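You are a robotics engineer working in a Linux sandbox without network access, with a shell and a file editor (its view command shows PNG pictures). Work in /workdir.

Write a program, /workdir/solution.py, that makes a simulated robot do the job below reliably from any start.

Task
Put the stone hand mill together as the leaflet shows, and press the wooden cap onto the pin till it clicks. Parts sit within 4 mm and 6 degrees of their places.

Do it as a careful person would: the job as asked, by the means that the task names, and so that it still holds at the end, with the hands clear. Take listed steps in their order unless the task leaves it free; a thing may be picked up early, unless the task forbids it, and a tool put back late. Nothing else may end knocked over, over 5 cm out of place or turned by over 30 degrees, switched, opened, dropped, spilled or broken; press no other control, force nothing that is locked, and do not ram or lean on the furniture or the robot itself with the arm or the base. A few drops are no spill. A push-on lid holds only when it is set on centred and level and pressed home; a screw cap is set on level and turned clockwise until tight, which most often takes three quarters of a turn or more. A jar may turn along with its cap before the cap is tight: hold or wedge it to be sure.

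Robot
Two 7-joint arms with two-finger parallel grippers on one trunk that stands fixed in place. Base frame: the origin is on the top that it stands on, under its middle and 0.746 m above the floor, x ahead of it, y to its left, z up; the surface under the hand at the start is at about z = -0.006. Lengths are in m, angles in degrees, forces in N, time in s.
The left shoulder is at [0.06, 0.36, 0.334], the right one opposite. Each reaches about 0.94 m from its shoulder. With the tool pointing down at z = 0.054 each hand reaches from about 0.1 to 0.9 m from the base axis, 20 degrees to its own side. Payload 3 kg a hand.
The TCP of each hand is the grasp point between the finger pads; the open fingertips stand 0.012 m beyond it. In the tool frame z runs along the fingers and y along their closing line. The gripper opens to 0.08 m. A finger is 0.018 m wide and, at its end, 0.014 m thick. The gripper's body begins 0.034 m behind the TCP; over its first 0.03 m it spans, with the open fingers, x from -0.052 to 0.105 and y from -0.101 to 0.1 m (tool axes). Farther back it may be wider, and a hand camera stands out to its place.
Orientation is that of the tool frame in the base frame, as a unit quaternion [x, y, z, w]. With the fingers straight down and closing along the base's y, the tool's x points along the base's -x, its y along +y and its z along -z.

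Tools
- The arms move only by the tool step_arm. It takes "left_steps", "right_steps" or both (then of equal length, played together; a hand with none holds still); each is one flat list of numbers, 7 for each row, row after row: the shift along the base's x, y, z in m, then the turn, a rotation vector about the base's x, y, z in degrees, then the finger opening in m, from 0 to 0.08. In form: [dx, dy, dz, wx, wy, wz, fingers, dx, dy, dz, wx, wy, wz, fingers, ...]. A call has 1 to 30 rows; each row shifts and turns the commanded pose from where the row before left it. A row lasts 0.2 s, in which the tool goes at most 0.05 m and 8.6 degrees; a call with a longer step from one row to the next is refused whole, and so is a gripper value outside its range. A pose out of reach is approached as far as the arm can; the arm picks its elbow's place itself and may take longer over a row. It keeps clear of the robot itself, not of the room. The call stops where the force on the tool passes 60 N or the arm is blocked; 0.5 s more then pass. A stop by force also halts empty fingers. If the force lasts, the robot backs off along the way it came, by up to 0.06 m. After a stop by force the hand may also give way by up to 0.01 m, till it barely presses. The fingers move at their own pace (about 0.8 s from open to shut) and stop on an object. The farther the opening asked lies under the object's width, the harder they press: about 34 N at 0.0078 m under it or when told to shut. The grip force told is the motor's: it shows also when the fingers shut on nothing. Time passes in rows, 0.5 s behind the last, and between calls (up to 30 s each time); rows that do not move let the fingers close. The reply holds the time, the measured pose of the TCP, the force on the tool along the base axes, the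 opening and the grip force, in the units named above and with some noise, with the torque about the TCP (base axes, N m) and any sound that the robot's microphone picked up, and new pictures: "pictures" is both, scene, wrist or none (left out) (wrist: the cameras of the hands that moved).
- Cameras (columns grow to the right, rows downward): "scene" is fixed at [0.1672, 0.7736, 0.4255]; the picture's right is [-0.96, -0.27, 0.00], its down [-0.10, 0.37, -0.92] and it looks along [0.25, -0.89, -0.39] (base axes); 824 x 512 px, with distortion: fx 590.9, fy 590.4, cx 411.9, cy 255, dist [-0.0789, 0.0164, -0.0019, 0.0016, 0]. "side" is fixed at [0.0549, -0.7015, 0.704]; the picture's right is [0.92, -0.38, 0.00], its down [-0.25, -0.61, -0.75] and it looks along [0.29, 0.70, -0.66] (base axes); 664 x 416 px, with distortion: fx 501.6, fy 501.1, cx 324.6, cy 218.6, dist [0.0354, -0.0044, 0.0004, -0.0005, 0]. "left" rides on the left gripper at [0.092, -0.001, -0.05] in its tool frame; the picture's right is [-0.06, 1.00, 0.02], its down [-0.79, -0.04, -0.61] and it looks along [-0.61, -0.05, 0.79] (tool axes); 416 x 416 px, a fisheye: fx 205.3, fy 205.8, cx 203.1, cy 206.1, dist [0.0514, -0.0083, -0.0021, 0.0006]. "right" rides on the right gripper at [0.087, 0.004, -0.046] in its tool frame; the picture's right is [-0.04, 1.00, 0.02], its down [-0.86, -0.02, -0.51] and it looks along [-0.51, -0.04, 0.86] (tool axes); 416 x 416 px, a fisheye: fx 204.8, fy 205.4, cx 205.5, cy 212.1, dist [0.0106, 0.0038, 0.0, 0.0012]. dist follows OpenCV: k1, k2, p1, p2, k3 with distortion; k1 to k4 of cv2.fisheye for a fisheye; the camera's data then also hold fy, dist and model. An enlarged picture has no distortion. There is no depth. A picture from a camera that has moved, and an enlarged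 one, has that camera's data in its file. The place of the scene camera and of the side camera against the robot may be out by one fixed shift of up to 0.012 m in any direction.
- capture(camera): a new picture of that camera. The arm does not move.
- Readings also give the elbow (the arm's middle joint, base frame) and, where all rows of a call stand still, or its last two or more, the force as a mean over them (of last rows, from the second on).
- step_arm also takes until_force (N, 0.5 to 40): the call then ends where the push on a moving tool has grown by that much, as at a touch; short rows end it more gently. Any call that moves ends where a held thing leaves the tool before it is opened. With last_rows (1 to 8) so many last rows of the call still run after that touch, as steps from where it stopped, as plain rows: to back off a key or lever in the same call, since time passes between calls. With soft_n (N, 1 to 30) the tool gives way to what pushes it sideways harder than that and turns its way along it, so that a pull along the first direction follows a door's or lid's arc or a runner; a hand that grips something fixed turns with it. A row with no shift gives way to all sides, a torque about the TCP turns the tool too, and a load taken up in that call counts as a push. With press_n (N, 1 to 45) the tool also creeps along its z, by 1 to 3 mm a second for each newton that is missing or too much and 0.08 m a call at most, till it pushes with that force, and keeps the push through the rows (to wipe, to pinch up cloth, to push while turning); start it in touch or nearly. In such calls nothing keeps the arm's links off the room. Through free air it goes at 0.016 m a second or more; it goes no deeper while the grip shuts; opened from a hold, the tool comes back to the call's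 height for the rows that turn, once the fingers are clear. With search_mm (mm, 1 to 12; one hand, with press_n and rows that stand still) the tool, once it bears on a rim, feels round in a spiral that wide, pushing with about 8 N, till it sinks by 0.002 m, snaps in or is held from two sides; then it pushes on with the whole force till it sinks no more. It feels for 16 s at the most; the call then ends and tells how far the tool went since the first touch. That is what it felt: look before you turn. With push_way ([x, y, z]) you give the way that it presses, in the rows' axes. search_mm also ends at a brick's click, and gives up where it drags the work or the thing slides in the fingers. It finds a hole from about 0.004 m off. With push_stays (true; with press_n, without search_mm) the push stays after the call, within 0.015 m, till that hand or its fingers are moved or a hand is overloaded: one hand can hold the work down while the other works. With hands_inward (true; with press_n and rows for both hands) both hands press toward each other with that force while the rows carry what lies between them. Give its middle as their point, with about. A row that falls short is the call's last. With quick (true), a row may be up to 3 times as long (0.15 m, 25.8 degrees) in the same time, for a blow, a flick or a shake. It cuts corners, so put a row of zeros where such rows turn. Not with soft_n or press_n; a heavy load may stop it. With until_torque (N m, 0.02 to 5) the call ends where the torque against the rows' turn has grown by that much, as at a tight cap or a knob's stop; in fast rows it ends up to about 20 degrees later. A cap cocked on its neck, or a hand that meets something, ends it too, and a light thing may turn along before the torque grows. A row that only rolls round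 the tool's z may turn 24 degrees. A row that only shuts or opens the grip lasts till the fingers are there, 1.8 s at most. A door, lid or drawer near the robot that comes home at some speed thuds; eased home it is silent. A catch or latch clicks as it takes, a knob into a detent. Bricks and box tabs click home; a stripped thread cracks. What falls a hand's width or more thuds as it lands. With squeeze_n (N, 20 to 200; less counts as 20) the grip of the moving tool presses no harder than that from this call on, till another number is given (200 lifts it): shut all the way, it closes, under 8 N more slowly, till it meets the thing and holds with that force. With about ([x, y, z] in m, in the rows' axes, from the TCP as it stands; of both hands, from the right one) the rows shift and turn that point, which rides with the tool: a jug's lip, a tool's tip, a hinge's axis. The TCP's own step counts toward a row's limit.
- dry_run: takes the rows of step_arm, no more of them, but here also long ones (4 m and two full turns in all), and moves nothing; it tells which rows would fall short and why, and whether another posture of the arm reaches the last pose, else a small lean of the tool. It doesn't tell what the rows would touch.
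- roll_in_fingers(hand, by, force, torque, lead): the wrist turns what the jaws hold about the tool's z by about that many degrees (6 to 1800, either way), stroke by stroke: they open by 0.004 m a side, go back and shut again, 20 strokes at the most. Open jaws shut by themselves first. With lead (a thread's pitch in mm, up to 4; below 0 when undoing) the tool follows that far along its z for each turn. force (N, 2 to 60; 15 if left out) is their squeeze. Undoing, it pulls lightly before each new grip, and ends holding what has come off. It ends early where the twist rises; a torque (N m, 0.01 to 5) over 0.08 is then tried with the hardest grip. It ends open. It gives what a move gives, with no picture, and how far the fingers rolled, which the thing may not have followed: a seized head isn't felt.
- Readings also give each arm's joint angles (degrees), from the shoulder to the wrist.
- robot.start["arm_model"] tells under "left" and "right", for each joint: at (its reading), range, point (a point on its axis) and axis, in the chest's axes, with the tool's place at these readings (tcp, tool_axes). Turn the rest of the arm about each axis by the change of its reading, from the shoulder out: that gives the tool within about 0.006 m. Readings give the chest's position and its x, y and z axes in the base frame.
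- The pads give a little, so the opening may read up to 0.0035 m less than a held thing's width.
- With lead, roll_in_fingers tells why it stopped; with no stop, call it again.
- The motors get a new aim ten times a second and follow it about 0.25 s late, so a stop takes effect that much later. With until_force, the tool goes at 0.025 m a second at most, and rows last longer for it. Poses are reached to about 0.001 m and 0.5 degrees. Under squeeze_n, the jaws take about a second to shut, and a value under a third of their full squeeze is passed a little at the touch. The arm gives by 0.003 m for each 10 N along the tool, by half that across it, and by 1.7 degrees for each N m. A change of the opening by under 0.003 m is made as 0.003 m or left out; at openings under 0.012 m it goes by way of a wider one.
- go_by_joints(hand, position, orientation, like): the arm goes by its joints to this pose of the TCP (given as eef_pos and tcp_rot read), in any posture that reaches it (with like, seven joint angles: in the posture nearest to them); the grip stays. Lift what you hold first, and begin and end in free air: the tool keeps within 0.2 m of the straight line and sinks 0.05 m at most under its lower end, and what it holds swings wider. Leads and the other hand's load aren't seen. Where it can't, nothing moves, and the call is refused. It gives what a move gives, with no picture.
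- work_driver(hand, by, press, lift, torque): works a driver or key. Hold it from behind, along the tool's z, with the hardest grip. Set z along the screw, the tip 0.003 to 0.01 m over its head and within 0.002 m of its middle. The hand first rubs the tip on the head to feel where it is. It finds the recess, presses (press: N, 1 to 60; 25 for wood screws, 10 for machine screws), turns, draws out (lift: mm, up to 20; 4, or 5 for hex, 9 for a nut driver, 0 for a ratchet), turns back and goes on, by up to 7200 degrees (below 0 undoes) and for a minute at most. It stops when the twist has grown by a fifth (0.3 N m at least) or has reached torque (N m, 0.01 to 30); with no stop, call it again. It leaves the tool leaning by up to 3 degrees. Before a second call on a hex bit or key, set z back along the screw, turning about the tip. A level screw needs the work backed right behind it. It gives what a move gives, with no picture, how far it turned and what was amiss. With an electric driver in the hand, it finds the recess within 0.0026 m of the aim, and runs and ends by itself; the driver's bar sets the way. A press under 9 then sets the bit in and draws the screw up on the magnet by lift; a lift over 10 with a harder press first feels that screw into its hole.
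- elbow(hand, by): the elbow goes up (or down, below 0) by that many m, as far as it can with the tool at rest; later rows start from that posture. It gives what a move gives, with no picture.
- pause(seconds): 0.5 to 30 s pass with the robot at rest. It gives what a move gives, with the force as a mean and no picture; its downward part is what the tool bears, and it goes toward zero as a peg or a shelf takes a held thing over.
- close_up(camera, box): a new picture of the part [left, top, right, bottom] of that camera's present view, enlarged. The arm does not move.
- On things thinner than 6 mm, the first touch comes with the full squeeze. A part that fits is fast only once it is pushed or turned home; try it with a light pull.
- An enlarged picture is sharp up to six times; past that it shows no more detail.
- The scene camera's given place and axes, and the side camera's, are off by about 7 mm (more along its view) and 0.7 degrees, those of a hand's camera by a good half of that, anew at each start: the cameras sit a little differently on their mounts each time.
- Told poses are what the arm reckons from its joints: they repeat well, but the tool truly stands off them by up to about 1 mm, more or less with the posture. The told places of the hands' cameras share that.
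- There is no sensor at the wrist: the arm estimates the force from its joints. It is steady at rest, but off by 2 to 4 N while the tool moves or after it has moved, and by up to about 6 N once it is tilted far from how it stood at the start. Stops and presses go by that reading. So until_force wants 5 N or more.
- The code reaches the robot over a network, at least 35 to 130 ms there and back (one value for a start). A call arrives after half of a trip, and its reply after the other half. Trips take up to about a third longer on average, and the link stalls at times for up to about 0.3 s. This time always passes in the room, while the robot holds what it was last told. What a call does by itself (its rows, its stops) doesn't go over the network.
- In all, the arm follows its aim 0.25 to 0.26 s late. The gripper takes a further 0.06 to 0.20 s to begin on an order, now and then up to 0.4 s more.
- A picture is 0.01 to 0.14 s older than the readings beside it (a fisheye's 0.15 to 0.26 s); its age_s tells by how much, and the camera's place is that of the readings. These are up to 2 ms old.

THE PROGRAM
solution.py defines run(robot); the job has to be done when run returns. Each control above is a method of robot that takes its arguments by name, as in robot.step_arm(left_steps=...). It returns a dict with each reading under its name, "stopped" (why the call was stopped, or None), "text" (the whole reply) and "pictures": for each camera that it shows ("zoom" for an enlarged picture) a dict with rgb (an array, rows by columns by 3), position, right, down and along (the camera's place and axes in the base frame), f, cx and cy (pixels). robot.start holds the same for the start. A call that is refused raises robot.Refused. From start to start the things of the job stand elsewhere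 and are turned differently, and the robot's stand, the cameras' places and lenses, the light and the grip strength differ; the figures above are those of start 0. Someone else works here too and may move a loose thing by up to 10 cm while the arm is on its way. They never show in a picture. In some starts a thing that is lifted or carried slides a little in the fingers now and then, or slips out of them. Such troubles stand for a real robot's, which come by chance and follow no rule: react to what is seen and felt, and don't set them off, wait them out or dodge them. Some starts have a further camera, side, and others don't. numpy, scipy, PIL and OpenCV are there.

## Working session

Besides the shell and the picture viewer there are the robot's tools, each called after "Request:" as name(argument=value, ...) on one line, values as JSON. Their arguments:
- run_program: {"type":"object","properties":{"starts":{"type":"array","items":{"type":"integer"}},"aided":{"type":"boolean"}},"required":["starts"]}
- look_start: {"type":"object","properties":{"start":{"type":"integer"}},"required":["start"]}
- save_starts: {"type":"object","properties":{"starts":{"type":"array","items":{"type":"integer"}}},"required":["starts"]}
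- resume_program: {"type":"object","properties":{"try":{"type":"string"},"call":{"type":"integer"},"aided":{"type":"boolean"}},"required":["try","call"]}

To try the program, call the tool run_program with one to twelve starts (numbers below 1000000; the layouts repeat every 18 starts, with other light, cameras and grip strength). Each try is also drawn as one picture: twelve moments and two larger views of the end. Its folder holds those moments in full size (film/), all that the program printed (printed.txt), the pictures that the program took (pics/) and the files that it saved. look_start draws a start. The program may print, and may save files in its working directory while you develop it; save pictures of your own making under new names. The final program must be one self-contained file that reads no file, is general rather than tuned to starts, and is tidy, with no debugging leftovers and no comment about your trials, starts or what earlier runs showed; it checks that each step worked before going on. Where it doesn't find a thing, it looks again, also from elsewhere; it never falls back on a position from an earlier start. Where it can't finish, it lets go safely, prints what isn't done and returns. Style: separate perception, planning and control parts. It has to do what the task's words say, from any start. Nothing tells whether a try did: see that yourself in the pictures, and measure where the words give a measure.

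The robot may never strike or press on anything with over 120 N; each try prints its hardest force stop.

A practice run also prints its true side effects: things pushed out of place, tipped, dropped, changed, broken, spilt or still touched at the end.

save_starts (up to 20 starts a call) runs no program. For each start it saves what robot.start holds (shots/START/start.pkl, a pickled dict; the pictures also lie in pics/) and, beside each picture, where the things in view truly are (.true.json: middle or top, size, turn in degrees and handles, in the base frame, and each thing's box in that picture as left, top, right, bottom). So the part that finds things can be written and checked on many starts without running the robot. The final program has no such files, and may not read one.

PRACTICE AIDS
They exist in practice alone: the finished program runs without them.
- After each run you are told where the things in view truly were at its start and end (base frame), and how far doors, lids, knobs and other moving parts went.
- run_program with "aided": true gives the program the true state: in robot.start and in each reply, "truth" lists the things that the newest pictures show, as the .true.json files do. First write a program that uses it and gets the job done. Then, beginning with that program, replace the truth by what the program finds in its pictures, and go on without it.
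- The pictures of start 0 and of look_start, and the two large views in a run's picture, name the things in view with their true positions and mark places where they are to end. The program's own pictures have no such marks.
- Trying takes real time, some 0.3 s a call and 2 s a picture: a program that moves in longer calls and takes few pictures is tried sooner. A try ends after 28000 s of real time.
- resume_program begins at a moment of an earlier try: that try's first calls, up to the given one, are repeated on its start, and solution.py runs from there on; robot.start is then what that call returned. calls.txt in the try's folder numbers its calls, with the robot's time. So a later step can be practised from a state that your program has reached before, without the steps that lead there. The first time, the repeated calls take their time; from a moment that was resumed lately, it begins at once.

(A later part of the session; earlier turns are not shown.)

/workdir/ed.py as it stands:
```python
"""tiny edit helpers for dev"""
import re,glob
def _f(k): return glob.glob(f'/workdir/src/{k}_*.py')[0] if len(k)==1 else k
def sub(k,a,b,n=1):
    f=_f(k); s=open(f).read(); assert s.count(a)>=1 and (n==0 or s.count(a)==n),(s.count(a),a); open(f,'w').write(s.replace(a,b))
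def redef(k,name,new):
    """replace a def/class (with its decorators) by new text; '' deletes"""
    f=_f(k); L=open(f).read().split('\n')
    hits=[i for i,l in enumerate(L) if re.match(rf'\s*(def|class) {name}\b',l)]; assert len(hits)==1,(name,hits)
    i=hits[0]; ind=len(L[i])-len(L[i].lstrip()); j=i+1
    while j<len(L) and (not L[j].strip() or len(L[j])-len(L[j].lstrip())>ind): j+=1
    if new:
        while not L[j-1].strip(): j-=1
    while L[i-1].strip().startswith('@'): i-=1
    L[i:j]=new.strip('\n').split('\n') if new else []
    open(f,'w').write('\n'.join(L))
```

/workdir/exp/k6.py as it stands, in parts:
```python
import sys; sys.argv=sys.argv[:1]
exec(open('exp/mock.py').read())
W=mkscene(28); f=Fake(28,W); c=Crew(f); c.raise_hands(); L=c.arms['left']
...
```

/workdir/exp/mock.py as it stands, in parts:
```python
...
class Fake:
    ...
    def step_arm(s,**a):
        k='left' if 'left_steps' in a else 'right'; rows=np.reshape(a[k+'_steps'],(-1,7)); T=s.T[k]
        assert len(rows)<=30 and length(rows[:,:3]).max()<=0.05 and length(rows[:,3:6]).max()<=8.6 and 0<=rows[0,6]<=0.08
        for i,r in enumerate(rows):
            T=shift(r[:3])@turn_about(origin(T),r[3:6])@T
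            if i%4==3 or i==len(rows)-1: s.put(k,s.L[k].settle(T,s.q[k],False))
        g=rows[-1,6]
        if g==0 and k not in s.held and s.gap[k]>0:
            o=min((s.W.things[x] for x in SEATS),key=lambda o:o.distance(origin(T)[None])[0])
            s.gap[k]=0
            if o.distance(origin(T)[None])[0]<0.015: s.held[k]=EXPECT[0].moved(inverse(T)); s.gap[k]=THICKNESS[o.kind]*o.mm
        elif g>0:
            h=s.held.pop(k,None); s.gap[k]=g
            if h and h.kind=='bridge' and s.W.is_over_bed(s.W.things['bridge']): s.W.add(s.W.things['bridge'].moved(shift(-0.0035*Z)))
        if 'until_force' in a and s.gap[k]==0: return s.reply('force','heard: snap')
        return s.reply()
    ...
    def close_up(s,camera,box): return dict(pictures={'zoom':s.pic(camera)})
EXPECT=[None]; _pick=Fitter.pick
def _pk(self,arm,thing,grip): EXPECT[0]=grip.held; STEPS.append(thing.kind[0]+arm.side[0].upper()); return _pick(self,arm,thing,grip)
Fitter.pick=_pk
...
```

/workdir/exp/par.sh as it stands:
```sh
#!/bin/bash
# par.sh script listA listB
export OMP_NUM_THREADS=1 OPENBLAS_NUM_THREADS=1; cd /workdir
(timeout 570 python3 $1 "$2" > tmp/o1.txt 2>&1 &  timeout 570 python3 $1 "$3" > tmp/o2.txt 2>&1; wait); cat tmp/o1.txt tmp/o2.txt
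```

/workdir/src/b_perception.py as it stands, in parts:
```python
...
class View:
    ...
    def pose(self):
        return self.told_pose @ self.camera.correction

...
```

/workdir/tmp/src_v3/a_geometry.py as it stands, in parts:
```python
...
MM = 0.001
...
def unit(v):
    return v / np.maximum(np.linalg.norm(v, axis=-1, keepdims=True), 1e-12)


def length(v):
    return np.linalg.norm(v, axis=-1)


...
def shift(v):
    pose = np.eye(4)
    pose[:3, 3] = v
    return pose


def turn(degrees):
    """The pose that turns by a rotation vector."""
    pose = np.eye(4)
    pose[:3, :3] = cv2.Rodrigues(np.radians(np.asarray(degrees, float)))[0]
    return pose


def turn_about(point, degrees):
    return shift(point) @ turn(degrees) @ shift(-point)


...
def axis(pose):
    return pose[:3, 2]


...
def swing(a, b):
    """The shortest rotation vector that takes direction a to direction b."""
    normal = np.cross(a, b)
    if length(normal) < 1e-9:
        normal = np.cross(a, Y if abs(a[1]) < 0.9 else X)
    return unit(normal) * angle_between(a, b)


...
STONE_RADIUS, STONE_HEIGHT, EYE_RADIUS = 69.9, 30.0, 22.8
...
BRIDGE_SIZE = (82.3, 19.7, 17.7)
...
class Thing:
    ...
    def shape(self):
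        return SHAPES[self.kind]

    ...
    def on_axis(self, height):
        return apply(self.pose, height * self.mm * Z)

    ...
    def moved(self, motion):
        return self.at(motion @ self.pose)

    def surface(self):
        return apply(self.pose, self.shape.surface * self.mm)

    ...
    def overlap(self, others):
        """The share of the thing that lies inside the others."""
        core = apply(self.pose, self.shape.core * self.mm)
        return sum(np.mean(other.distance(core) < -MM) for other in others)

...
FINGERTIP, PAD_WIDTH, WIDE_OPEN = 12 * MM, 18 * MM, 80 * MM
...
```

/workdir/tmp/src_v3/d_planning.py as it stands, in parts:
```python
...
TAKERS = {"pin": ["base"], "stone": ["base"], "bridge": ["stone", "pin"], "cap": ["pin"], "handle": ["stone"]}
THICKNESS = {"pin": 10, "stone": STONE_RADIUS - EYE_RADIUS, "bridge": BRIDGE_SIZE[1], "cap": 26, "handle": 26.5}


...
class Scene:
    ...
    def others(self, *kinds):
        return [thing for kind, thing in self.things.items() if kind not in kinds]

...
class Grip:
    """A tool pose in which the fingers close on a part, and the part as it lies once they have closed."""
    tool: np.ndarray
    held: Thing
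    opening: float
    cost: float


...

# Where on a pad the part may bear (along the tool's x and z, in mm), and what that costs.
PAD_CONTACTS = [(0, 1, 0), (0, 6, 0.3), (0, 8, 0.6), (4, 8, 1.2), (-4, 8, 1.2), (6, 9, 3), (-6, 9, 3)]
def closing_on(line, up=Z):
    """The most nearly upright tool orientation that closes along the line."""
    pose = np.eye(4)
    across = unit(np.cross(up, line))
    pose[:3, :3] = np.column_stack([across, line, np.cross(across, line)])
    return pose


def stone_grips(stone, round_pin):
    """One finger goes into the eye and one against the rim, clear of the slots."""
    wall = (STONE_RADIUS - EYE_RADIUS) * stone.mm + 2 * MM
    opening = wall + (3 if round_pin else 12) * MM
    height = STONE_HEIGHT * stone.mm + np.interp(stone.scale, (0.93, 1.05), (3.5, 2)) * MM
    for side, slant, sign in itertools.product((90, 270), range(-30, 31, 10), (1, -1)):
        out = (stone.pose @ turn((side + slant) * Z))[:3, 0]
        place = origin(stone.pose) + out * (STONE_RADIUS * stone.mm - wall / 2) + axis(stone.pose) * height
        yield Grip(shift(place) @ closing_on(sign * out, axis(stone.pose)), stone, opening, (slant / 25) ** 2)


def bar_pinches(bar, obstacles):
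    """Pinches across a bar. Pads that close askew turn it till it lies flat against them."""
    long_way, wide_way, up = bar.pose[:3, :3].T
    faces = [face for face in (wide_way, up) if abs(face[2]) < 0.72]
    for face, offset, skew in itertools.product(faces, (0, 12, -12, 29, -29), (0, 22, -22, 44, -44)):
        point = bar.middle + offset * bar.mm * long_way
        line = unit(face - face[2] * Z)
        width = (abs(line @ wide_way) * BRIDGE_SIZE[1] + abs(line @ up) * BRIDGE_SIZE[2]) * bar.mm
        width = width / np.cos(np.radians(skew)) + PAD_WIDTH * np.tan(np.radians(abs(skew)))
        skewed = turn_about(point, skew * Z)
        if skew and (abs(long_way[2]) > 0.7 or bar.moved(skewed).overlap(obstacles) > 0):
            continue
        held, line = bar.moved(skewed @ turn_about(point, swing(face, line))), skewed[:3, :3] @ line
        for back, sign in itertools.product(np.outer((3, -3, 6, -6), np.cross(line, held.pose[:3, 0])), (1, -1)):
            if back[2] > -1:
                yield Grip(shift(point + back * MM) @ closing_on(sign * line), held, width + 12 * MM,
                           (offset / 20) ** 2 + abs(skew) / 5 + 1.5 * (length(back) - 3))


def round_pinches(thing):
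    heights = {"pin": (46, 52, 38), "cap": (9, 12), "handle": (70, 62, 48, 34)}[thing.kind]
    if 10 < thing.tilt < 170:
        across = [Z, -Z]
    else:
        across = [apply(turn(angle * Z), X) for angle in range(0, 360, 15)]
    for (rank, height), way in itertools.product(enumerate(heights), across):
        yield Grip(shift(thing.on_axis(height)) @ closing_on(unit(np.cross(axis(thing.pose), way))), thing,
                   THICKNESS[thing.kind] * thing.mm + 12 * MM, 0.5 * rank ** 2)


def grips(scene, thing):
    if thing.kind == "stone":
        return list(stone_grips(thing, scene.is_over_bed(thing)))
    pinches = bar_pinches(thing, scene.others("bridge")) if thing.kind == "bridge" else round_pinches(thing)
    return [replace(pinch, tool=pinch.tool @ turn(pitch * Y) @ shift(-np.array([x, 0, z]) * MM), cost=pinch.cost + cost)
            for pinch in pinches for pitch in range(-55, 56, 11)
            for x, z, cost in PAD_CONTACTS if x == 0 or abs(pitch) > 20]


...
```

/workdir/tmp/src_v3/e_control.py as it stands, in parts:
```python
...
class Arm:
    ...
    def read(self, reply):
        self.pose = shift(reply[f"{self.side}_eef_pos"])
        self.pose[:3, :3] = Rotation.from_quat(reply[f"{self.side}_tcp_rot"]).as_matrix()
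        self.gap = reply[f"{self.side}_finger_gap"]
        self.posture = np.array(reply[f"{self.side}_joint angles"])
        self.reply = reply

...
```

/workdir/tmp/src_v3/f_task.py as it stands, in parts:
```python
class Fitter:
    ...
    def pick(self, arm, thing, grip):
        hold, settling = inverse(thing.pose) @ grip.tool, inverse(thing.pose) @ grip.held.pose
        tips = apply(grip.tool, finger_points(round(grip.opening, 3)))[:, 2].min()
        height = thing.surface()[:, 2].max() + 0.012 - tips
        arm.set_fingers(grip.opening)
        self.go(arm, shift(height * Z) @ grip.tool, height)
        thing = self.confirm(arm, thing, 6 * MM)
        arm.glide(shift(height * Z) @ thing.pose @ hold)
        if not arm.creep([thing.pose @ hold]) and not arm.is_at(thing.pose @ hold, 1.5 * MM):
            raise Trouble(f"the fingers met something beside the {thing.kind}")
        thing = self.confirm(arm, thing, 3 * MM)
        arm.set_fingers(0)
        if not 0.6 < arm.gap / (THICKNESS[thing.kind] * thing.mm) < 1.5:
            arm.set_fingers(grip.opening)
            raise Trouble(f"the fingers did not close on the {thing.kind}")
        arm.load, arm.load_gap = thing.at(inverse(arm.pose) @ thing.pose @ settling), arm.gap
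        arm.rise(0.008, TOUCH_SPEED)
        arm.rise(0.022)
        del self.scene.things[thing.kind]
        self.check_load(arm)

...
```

View /workdir/tmp/drop_pin.png

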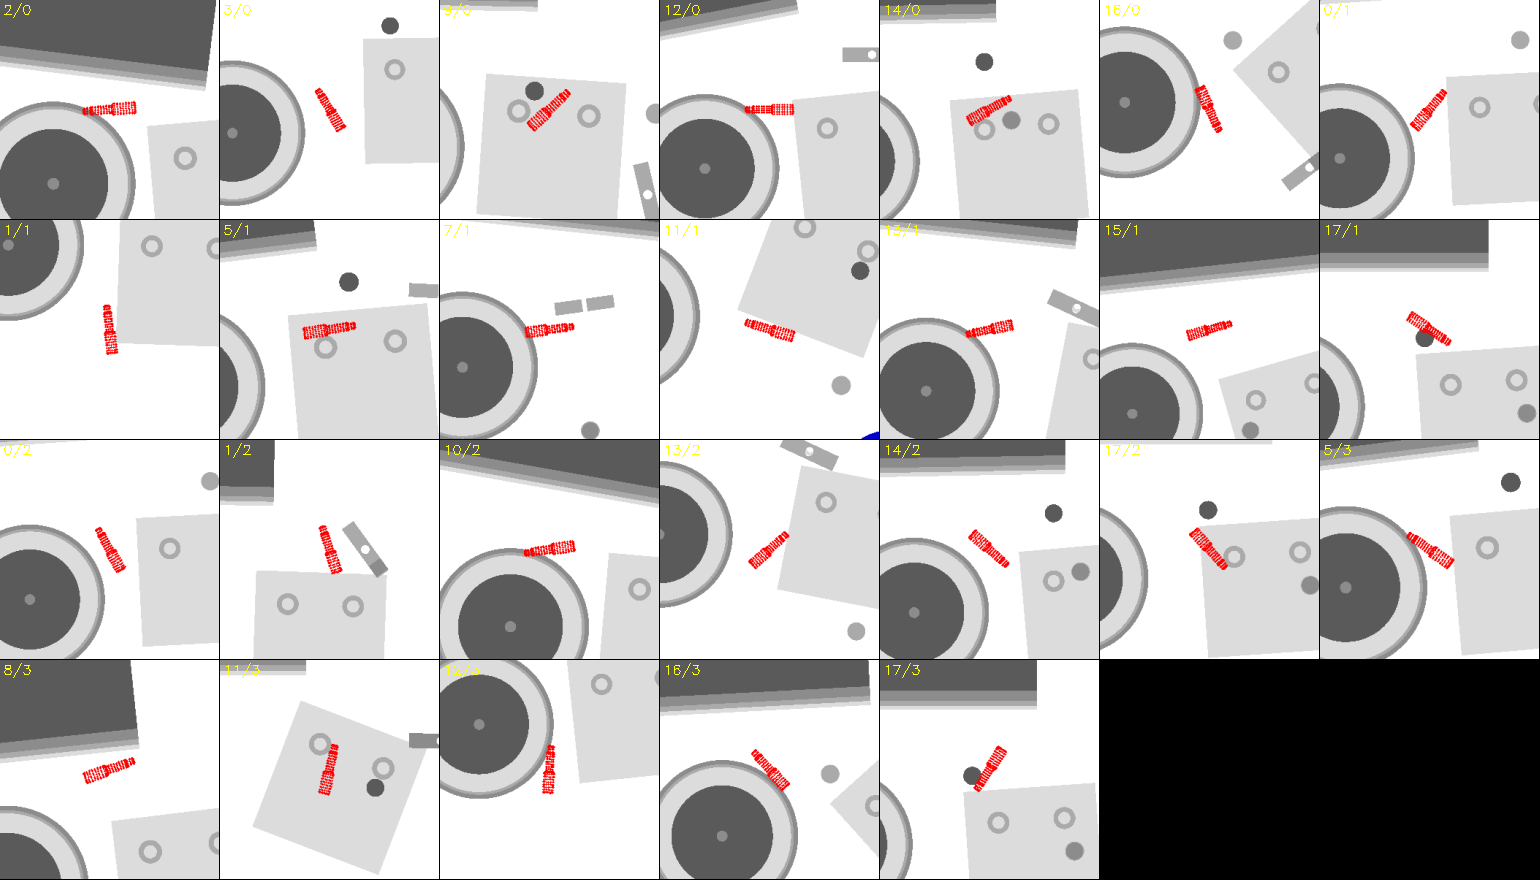

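```bash
cd /workdir && cat > /tmp/p.py <<'EOF'
exec(open('ed.py').read())
redef('d','bar_pinches','''def skewed(thing, point, line, width, obstacles):
    """Ways to close on a long part askew: the pads turn it till it lies flat against them.

    Gives the part as it then lies, the closing line, the opening needed, and the cost."""
    for skew in (0, 22, -22, 44, -44) if np.ptp(thing.surface()[:, 2]) < 0.055 else (0,):
        angle, motion = np.radians(abs(skew)), turn_about(point, skew * Z)
        if skew == 0 or thing.moved(motion).overlap(obstacles) == 0:
            opening = width / np.cos(angle) + PAD_WIDTH * np.tan(angle) + PLAY
            yield thing.moved(motion), motion[:3, :3] @ line, opening, abs(skew) / 5


def bar_pinches(bar, obstacles):
    long_way, wide_way, up = bar.pose[:3, :3].T
    faces = [face for face in (wide_way, up) if abs(face[2]) < 0.72]
    for face, offset in itertools.product(faces, (0, 12, -12, 29, -29)):
        point, across = bar.middle + offset * bar.mm * long_way, unit(face - face[2] * Z)
        width = (abs(across @ wide_way) * BRIDGE_SIZE[1] + abs(across @ up) * BRIDGE_SIZE[2]) * bar.mm
        righted = bar.moved(turn_about(point, swing(face, across)))
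        for held, line, opening, cost in skewed(righted, point, across, width, obstacles):
            for back, sign in itertools.product(np.outer((3, -3, 6, -6), np.cross(line, held.pose[:3, 0])), (1, -1)):
                if back[2] > -1:
                    yield Grip(shift(point + back * MM) @ closing_on(sign * line), held, BRIDGE_SIZE[1] * bar.mm,
                               opening, cost + (offset / 20) ** 2 + 1.5 * (length(back) - 3))
''')
redef('d','round_pinches','''def round_pinches(thing, obstacles):
    lying = 10 < thing.tilt < 170
    for height, diameter, cost in WAISTS[thing.kind]:
        point, width = thing.on_axis(height), diameter * thing.mm
        if lying:
            closings = skewed(thing, point, unit(np.cross(axis(thing.pose), Z)), width, obstacles)
        else:
            closings = [(thing, thing.pose[:3, :3] @ turn(angle * Z)[:3, 0], width + PLAY, 0) for angle in range(0, 180, 15)]
        for (held, line, opening, extra), sign in itertools.product(closings, (1, -1)):
            yield Grip(shift(point) @ closing_on(sign * line), held, width, opening, cost + extra)
    span = thing.shape.height * thing.mm
    if abs(thing.tilt - 90) < 12 and span < WIDE_OPEN - PLAY / 2:
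        for sign in (1, -1):
            end_to_end = shift(thing.middle) @ closing_on(sign * unit(axis(thing.pose) * (X + Y)))
            yield Grip(end_to_end, thing, span, min(span + PLAY, WIDE_OPEN), 5)
''')
sub('d','''THICKNESS = {"pin": 10, "stone": STONE_RADIUS - EYE_RADIUS, "bridge": BRIDGE_SIZE[1], "cap": 26, "handle": 26.5}
''','')
sub('d','''# Where on a pad the part''','''# How much wider than a part the fingers stand as they come down round it.
PLAY = 12 * MM

# Where a round part may be pinched: the height and the diameter there (mm), and what that costs.
WAISTS = {"pin": [(46, 10, 0), (52, 10, 0.5), (38, 10, 2), (20, 14, 3), (8, 14, 4), (58, 10, 5), (1, 14, 7)],
          "cap": [(9, 26, 0), (12, 26, 0.5)],
          "handle": [(70, 27, 0), (62, 27, 0.5), (48, 25, 2), (80, 26, 3), (34, 24, 4.5), (12, 16, 7)]}

# Where on a pad the part''')
sub('d','''    held: Thing
    opening: float
''','''    held: Thing
    width: float
    opening: float
''')
sub('d','stone, opening, (slant / 25) ** 2)','stone, wall, opening, (slant / 25) ** 2)')
sub('d','''    pinches = bar_pinches(thing, scene.others("bridge")) if thing.kind == "bridge" else round_pinches(thing)
''','''    pinches = (bar_pinches if thing.kind == "bridge" else round_pinches)(thing, scene.others(thing.kind))
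''')
sub('f','arm.gap / (THICKNESS[thing.kind] * thing.mm)','arm.gap / grip.width')
s=open('exp/mock.py').read().replace("THICKNESS[o.kind]*o.mm","EXPECT[1]").replace("EXPECT=[None]","EXPECT=[None,0]").replace("EXPECT[0]=grip.held;","EXPECT[:]=grip.held,grip.width;"); open('exp/mock.py','w').write(s)
EOF
python3 /tmp/p.py; exp/par.sh exp/drop.py "'pin',range(6)" "'handle',range(6)"
```

```text
pin 10 of 108 ['2/0', '9/0', '16/0', '17/1', '10/2', '5/3', '12/3', '16/3', '1/5', '14/5'] 68
handle 3 of 108 ['14/2', '4/4', '6/4'] 60
```

View /workdir/tmp/drop_pin.png

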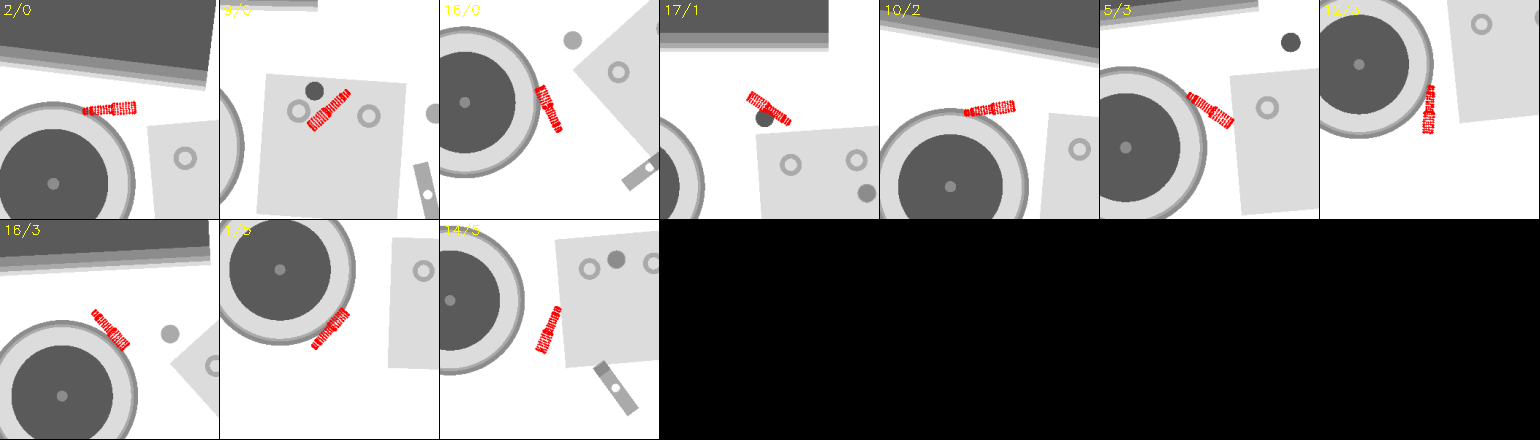

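```bash
cd /workdir && wc -l src/*.py && cat src/f_*.py
```

```text
  424 src/a_geometry.py
  323 src/b_perception.py
  103 src/c_finding.py
  572 src/d_planning.py
  351 src/e_control.py
  257 src/f_task.py
 2030 total
class Fitter:
    """Picks the parts up and puts them in their places."""

    def __init__(self, crew):
        self.crew, self.scene = crew, crew.scene

    def go(self, arm, goal, sink):
        if not self.crew.travel(arm, goal, sink):
            arm.limb.barred.append(goal)
            raise Trouble(f"the {arm.side} arm cannot get to its work")

    def choose(self, thing):
        """The best move for the part to which, and through which, its arm finds a way."""
        for _ in range(12):
            plan = next_move(self.scene, self.crew.limbs, thing)
            if plan is None:
                break
            arm, fingers = self.crew.arms[plan.side], finger_points(round(plan.grip.opening, 3))
            there = crossing(self.scene, arm.limb, arm.posture, plan.grip.tool, fingers)
            loaded = np.concatenate([fingers, to_local(plan.grip.tool, plan.grip.held.surface())])
            if there and crossing(self.scene, arm.limb, there[-1], plan.end, loaded):
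                return plan
            arm.limb.barred.append(plan.end if there else plan.grip.tool)
        raise Trouble(f"there is no way to take hold of the {thing.kind}")

    def confirm(self, arm, thing, tolerance):
        """Check from where the hand is that the part still lies in its place."""
        view = arm.look(thing.surface(), 0.012)
        seen = track(thing, view, self.scene.others(thing.kind))
        if seen.score < 0.4 or length(seen.middle - thing.middle) > tolerance:
            raise Trouble(f"the {thing.kind} is no longer where it was")
        return seen

    def pick(self, arm, thing, grip):
        hold, settling = inverse(thing.pose) @ grip.tool, inverse(thing.pose) @ grip.held.pose
        tips = apply(grip.tool, finger_points(round(grip.opening, 3)))[:, 2].min()
        height = thing.surface()[:, 2].max() + 0.012 - tips
        arm.set_fingers(grip.opening)
        self.go(arm, shift(height * Z) @ grip.tool, height)
        thing = self.confirm(arm, thing, 6 * MM)
        arm.glide(shift(height * Z) @ thing.pose @ hold)
        if not arm.creep([thing.pose @ hold]) and not arm.is_at(thing.pose @ hold, 1.5 * MM):
            raise Trouble(f"the fingers met something beside the {thing.kind}")
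        thing = self.confirm(arm, thing, 3 * MM)
        arm.set_fingers(0)
        if not 0.6 < arm.gap / grip.width < 1.5:
            arm.set_fingers(grip.opening)
            raise Trouble(f"the fingers did not close on the {thing.kind}")
        arm.load, arm.load_gap = thing.at(inverse(arm.pose) @ thing.pose @ settling), arm.gap
        arm.rise(0.008, TOUCH_SPEED)
        arm.rise(0.022)
        del self.scene.things[thing.kind]
        self.check_load(arm)

    def check_load(self, arm):
        """See how the part sits in the fingers."""
        view = arm.look(apply(arm.pose, arm.load.surface()), 0.008)
        held = find_held(arm.load.moved(arm.pose), view, self.scene.others())
        if held.score < 0.35:
            raise Trouble(f"the {held.kind} cannot be made out in the fingers")
        arm.load = held.moved(inverse(arm.pose))

    def release(self, arm):
        """Open the fingers a little and draw them up clear of the part."""
        thing, arm.load = arm.load.moved(arm.pose), None
        self.scene.add(thing)
        if thing.kind == "stone":
            arm.opening = arm.gap + 3.5 * MM
            outward = unit((origin(arm.pose) - thing.middle) * (X + Y))
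            arm.play([shift(outward * MM) @ arm.command] * 4)
        else:
            arm.set_fingers(arm.gap + 10 * MM)
        tips = apply(arm.pose, finger_points(round(arm.gap, 3)))[:, 2].min()
        arm.rise(0.012, 2 * TOUCH_SPEED)
        arm.rise(max(thing.surface()[:, 2].max() - tips, 0.02))

    def set_down(self, arm, goal):
        """Put the held part down on the table."""
        self.go(arm, shift(0.02 * Z) @ goal.pose @ inverse(arm.load.pose), 0.02)
        self.check_load(arm)
        tool = goal.pose @ inverse(arm.load.pose)
        arm.glide(shift(0.012 * Z) @ tool)
        arm.creep([tool], 20 if goal.kind == "stone" else 6)
        self.release(arm)

    def put_away(self, arm):
        """Get rid of the held part: on a free spot of the table, or else on whatever lies below it."""
        held = arm.load.moved(arm.pose)
        goals = resting_poses([held], free_spots(self.scene, {arm.side: arm.limb}, held))
        tools = [goal.pose @ inverse(arm.load.pose) for goal in goals]
        costs = [posture_cost(arm.limb, tool) + crowding_cost(self.scene, arm.limb, tool, arm.gap + 0.01, goal)
                 for goal, tool in zip(goals, tools)]
        for i in np.argsort(costs)[:10]:
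            if costs[i] < np.inf and self.crew.travel(arm, shift(0.02 * Z) @ tools[i], 0.02):
                self.set_down(arm, goals[i])
                return
        arm.creep([shift((self.scene.table - apply(arm.pose, arm.carried())[:, 2].min()) * Z) @ arm.command])
        self.release(arm)

    def sight(self, arm, kind):
        """Measure, past the held part, the things that are to take it."""
        scene = self.scene
        held = arm.load.moved(arm.pose)
        for name in TAKERS[kind]:
            thing = scene.things[name]
            if name == "pin":
                view = arm.look(thing.on_axis(PIN_SHOULDER)[None], 0.022)
            else:
                view = arm.look(thing.surface(), 0.004)
            seen = track(thing, view, [held, *scene.others(name)])
            if seen.score < 0.4:
                raise Trouble(f"the {name} is not where it was")
            scene.add(seen)

    def way_in(self, arm, goal):
        """The tool poses that lead the held part from just above its first touch to its place."""
        stroke, short = STROKES[goal.kind].way, STROKES[goal.kind].short
        tool = goal.pose @ inverse(arm.load.pose)
        up = goal.mm * Z
        if goal.kind == "stone":
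            outward = unit((origin(tool) - goal.middle) * (X + Y)) * MM
            offsets = [4 * outward + (stroke + 3) * up, 4 * outward + 8 * up, 0.8 * outward]
        elif goal.kind in ("bridge", "cap"):
            to_tip = (self.scene.things["pin"].on_axis(PIN_LENGTH) - goal.middle) * (X + Y)
            offsets = [to_tip + (stroke + 3) * up, to_tip + (stroke - 7) * up]
            offsets += [(SLOT_DEPTH + 3) * up, short * up] if goal.kind == "bridge" else []
        else:
            offsets = [(stroke + 3) * up, short * up]
        return [shift(offset) @ tool for offset in offsets]

    def insert(self, arm, goal):
        """Lead the held part into its place and let it go; where it catches, look again and feel for the way."""
        kind, stroke = goal.kind, STROKES[goal.kind]
        variant = inverse(self.scene.seat(kind)) @ goal.pose
        for _ in range(4):
            pose = lookout(self.scene, arm.limb, self.way_in(arm, goal)[0], arm.load, arm.gap)
            self.go(arm, pose, 0.015 + stroke.way * MM)
            self.sight(arm, kind)
            self.check_load(arm)
            goal = goal.at(self.scene.seat(kind) @ variant)
            entry, *way = self.way_in(arm, goal)
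            arm.glide(entry)
            arm.creep(way, stroke.force)
            if kind != "stone" and arm.pose[2, 3] - way[-1][2, 3] > stroke.allowance * MM:
                arm.stay(3, press_n=8, search_mm=4, push_way=[0, 0, -1])
                arm.creep([shift(min(way[-1][2, 3] - arm.pose[2, 3], 0) * Z) @ arm.command], 6)
            if arm.pose[2, 3] - way[-1][2, 3] < stroke.allowance * MM:
                self.release(arm)
                return
            arm.rise(entry[2, 3] - arm.pose[2, 3] + 5 * MM)
        raise Trouble(f"the {kind} does not go into its place")

    def advance(self, kind):
        """Put the part in its place, or else on the table where it lies more handily. Tells which it was."""
        thing = self.scene.things[kind]
        plan = self.choose(thing)
        arm = self.crew.arms[plan.side]
        self.pick(arm, thing, plan.grip)
        if plan.final:
            self.insert(arm, plan.goal.moved(shift(-STROKES[kind].short * thing.mm * Z)))
        else:
            self.set_down(arm, plan.goal)
        return plan.final

    def press_cap(self):
        """Press the cap home with shut fingers, harder and harder till it clicks."""
        cap = self.scene.things["cap"]
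        top = cap.on_axis(cap.shape.height)
        for arm, twist in itertools.product(self.crew.nearest_first(top), (0, 50, -50)):
            tool = shift(top + FINGERTIP * Z) @ turn((arm.limb.bearing(top) + twist) * Z) @ FINGERS_DOWN
            arm.set_fingers(0)
            if self.crew.travel(arm, shift(8 * MM * Z) @ tool, 0.02):
                break
        else:
            raise Trouble("no hand can get above the cap")
        if arm.creep([shift(-0.012 * Z) @ tool]):
            raise Trouble("the fingers did not meet the cap")
        for force in (18, 32, 45):
            arm.stay(6, press_n=force)
            if self.crew.heard_click():
                break
        else:
            arm.follow([shift(-3 * MM * Z) @ arm.command], TOUCH_SPEED / 4, until_force=7)
        arm.rise(0.03)


class Job:
    """Takes the leaflet's steps in their order and sees that each has worked before the next."""

    MOST_ROUNDS, MOST_TROUBLES = 45, 12

    def __init__(self, robot):
        self.crew = Crew(robot)
        self.scene, self.scout, self.fitter = self.crew.scene, Scout(self.crew), Fitter(self.crew)
        self.setbacks = Trouble, robot.Refused
        self.stock_taken = self.cap_pressed = self.in_doubt = False

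    def open_steps(self):
        return [kind for kind in SEATS if not self.scene.is_seated(kind) or (kind == "cap" and not self.cap_pressed)]

    def free_hands(self):
        for arm in self.crew.arms.values():
            if arm.load:
                self.fitter.put_away(arm)

    def do_step(self, kind):
        if not self.stock_taken:
            self.crew.raise_hands()
            self.scout.take_stock()
            self.stock_taken, self.in_doubt = True, False
        if self.in_doubt or kind not in self.scene.things:
            self.free_hands()
            self.crew.raise_hands()
            self.scout.locate(kind)
            self.scout.review()
            self.in_doubt = False
        elif kind == "cap" and self.scene.is_capped():
            self.fitter.press_cap()
            self.cap_pressed = True
            self.scout.review()
        elif self.fitter.advance(kind):
            self.scout.review()
        else:
            self.scout.locate(kind)

    def assemble(self):
        troubles = 0
        for _ in range(self.MOST_ROUNDS):
            if not self.open_steps() or troubles == self.MOST_TROUBLES:
                return
            try:
                self.do_step(self.open_steps()[0])
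            except self.setbacks as trouble:
                print(f"Trouble: {trouble}.")
                self.in_doubt = True
                troubles += 1

    def withdraw(self):
        try:
            self.free_hands()
            for arm in self.crew.arms.values():
                self.crew.park(arm)
        except self.setbacks as trouble:
            print(f"Trouble: {trouble}.")

    def report(self):
        for kind in self.open_steps():
            print(f"Not done: the {kind} is not home.")
        if not self.open_steps():
            print("The mill is assembled" + ("." if self.crew.heard_click() else ", but the cap was not heard to click."))


def run(robot):
    job = Job(robot)
    job.assemble()
    job.withdraw()
    job.report()
```

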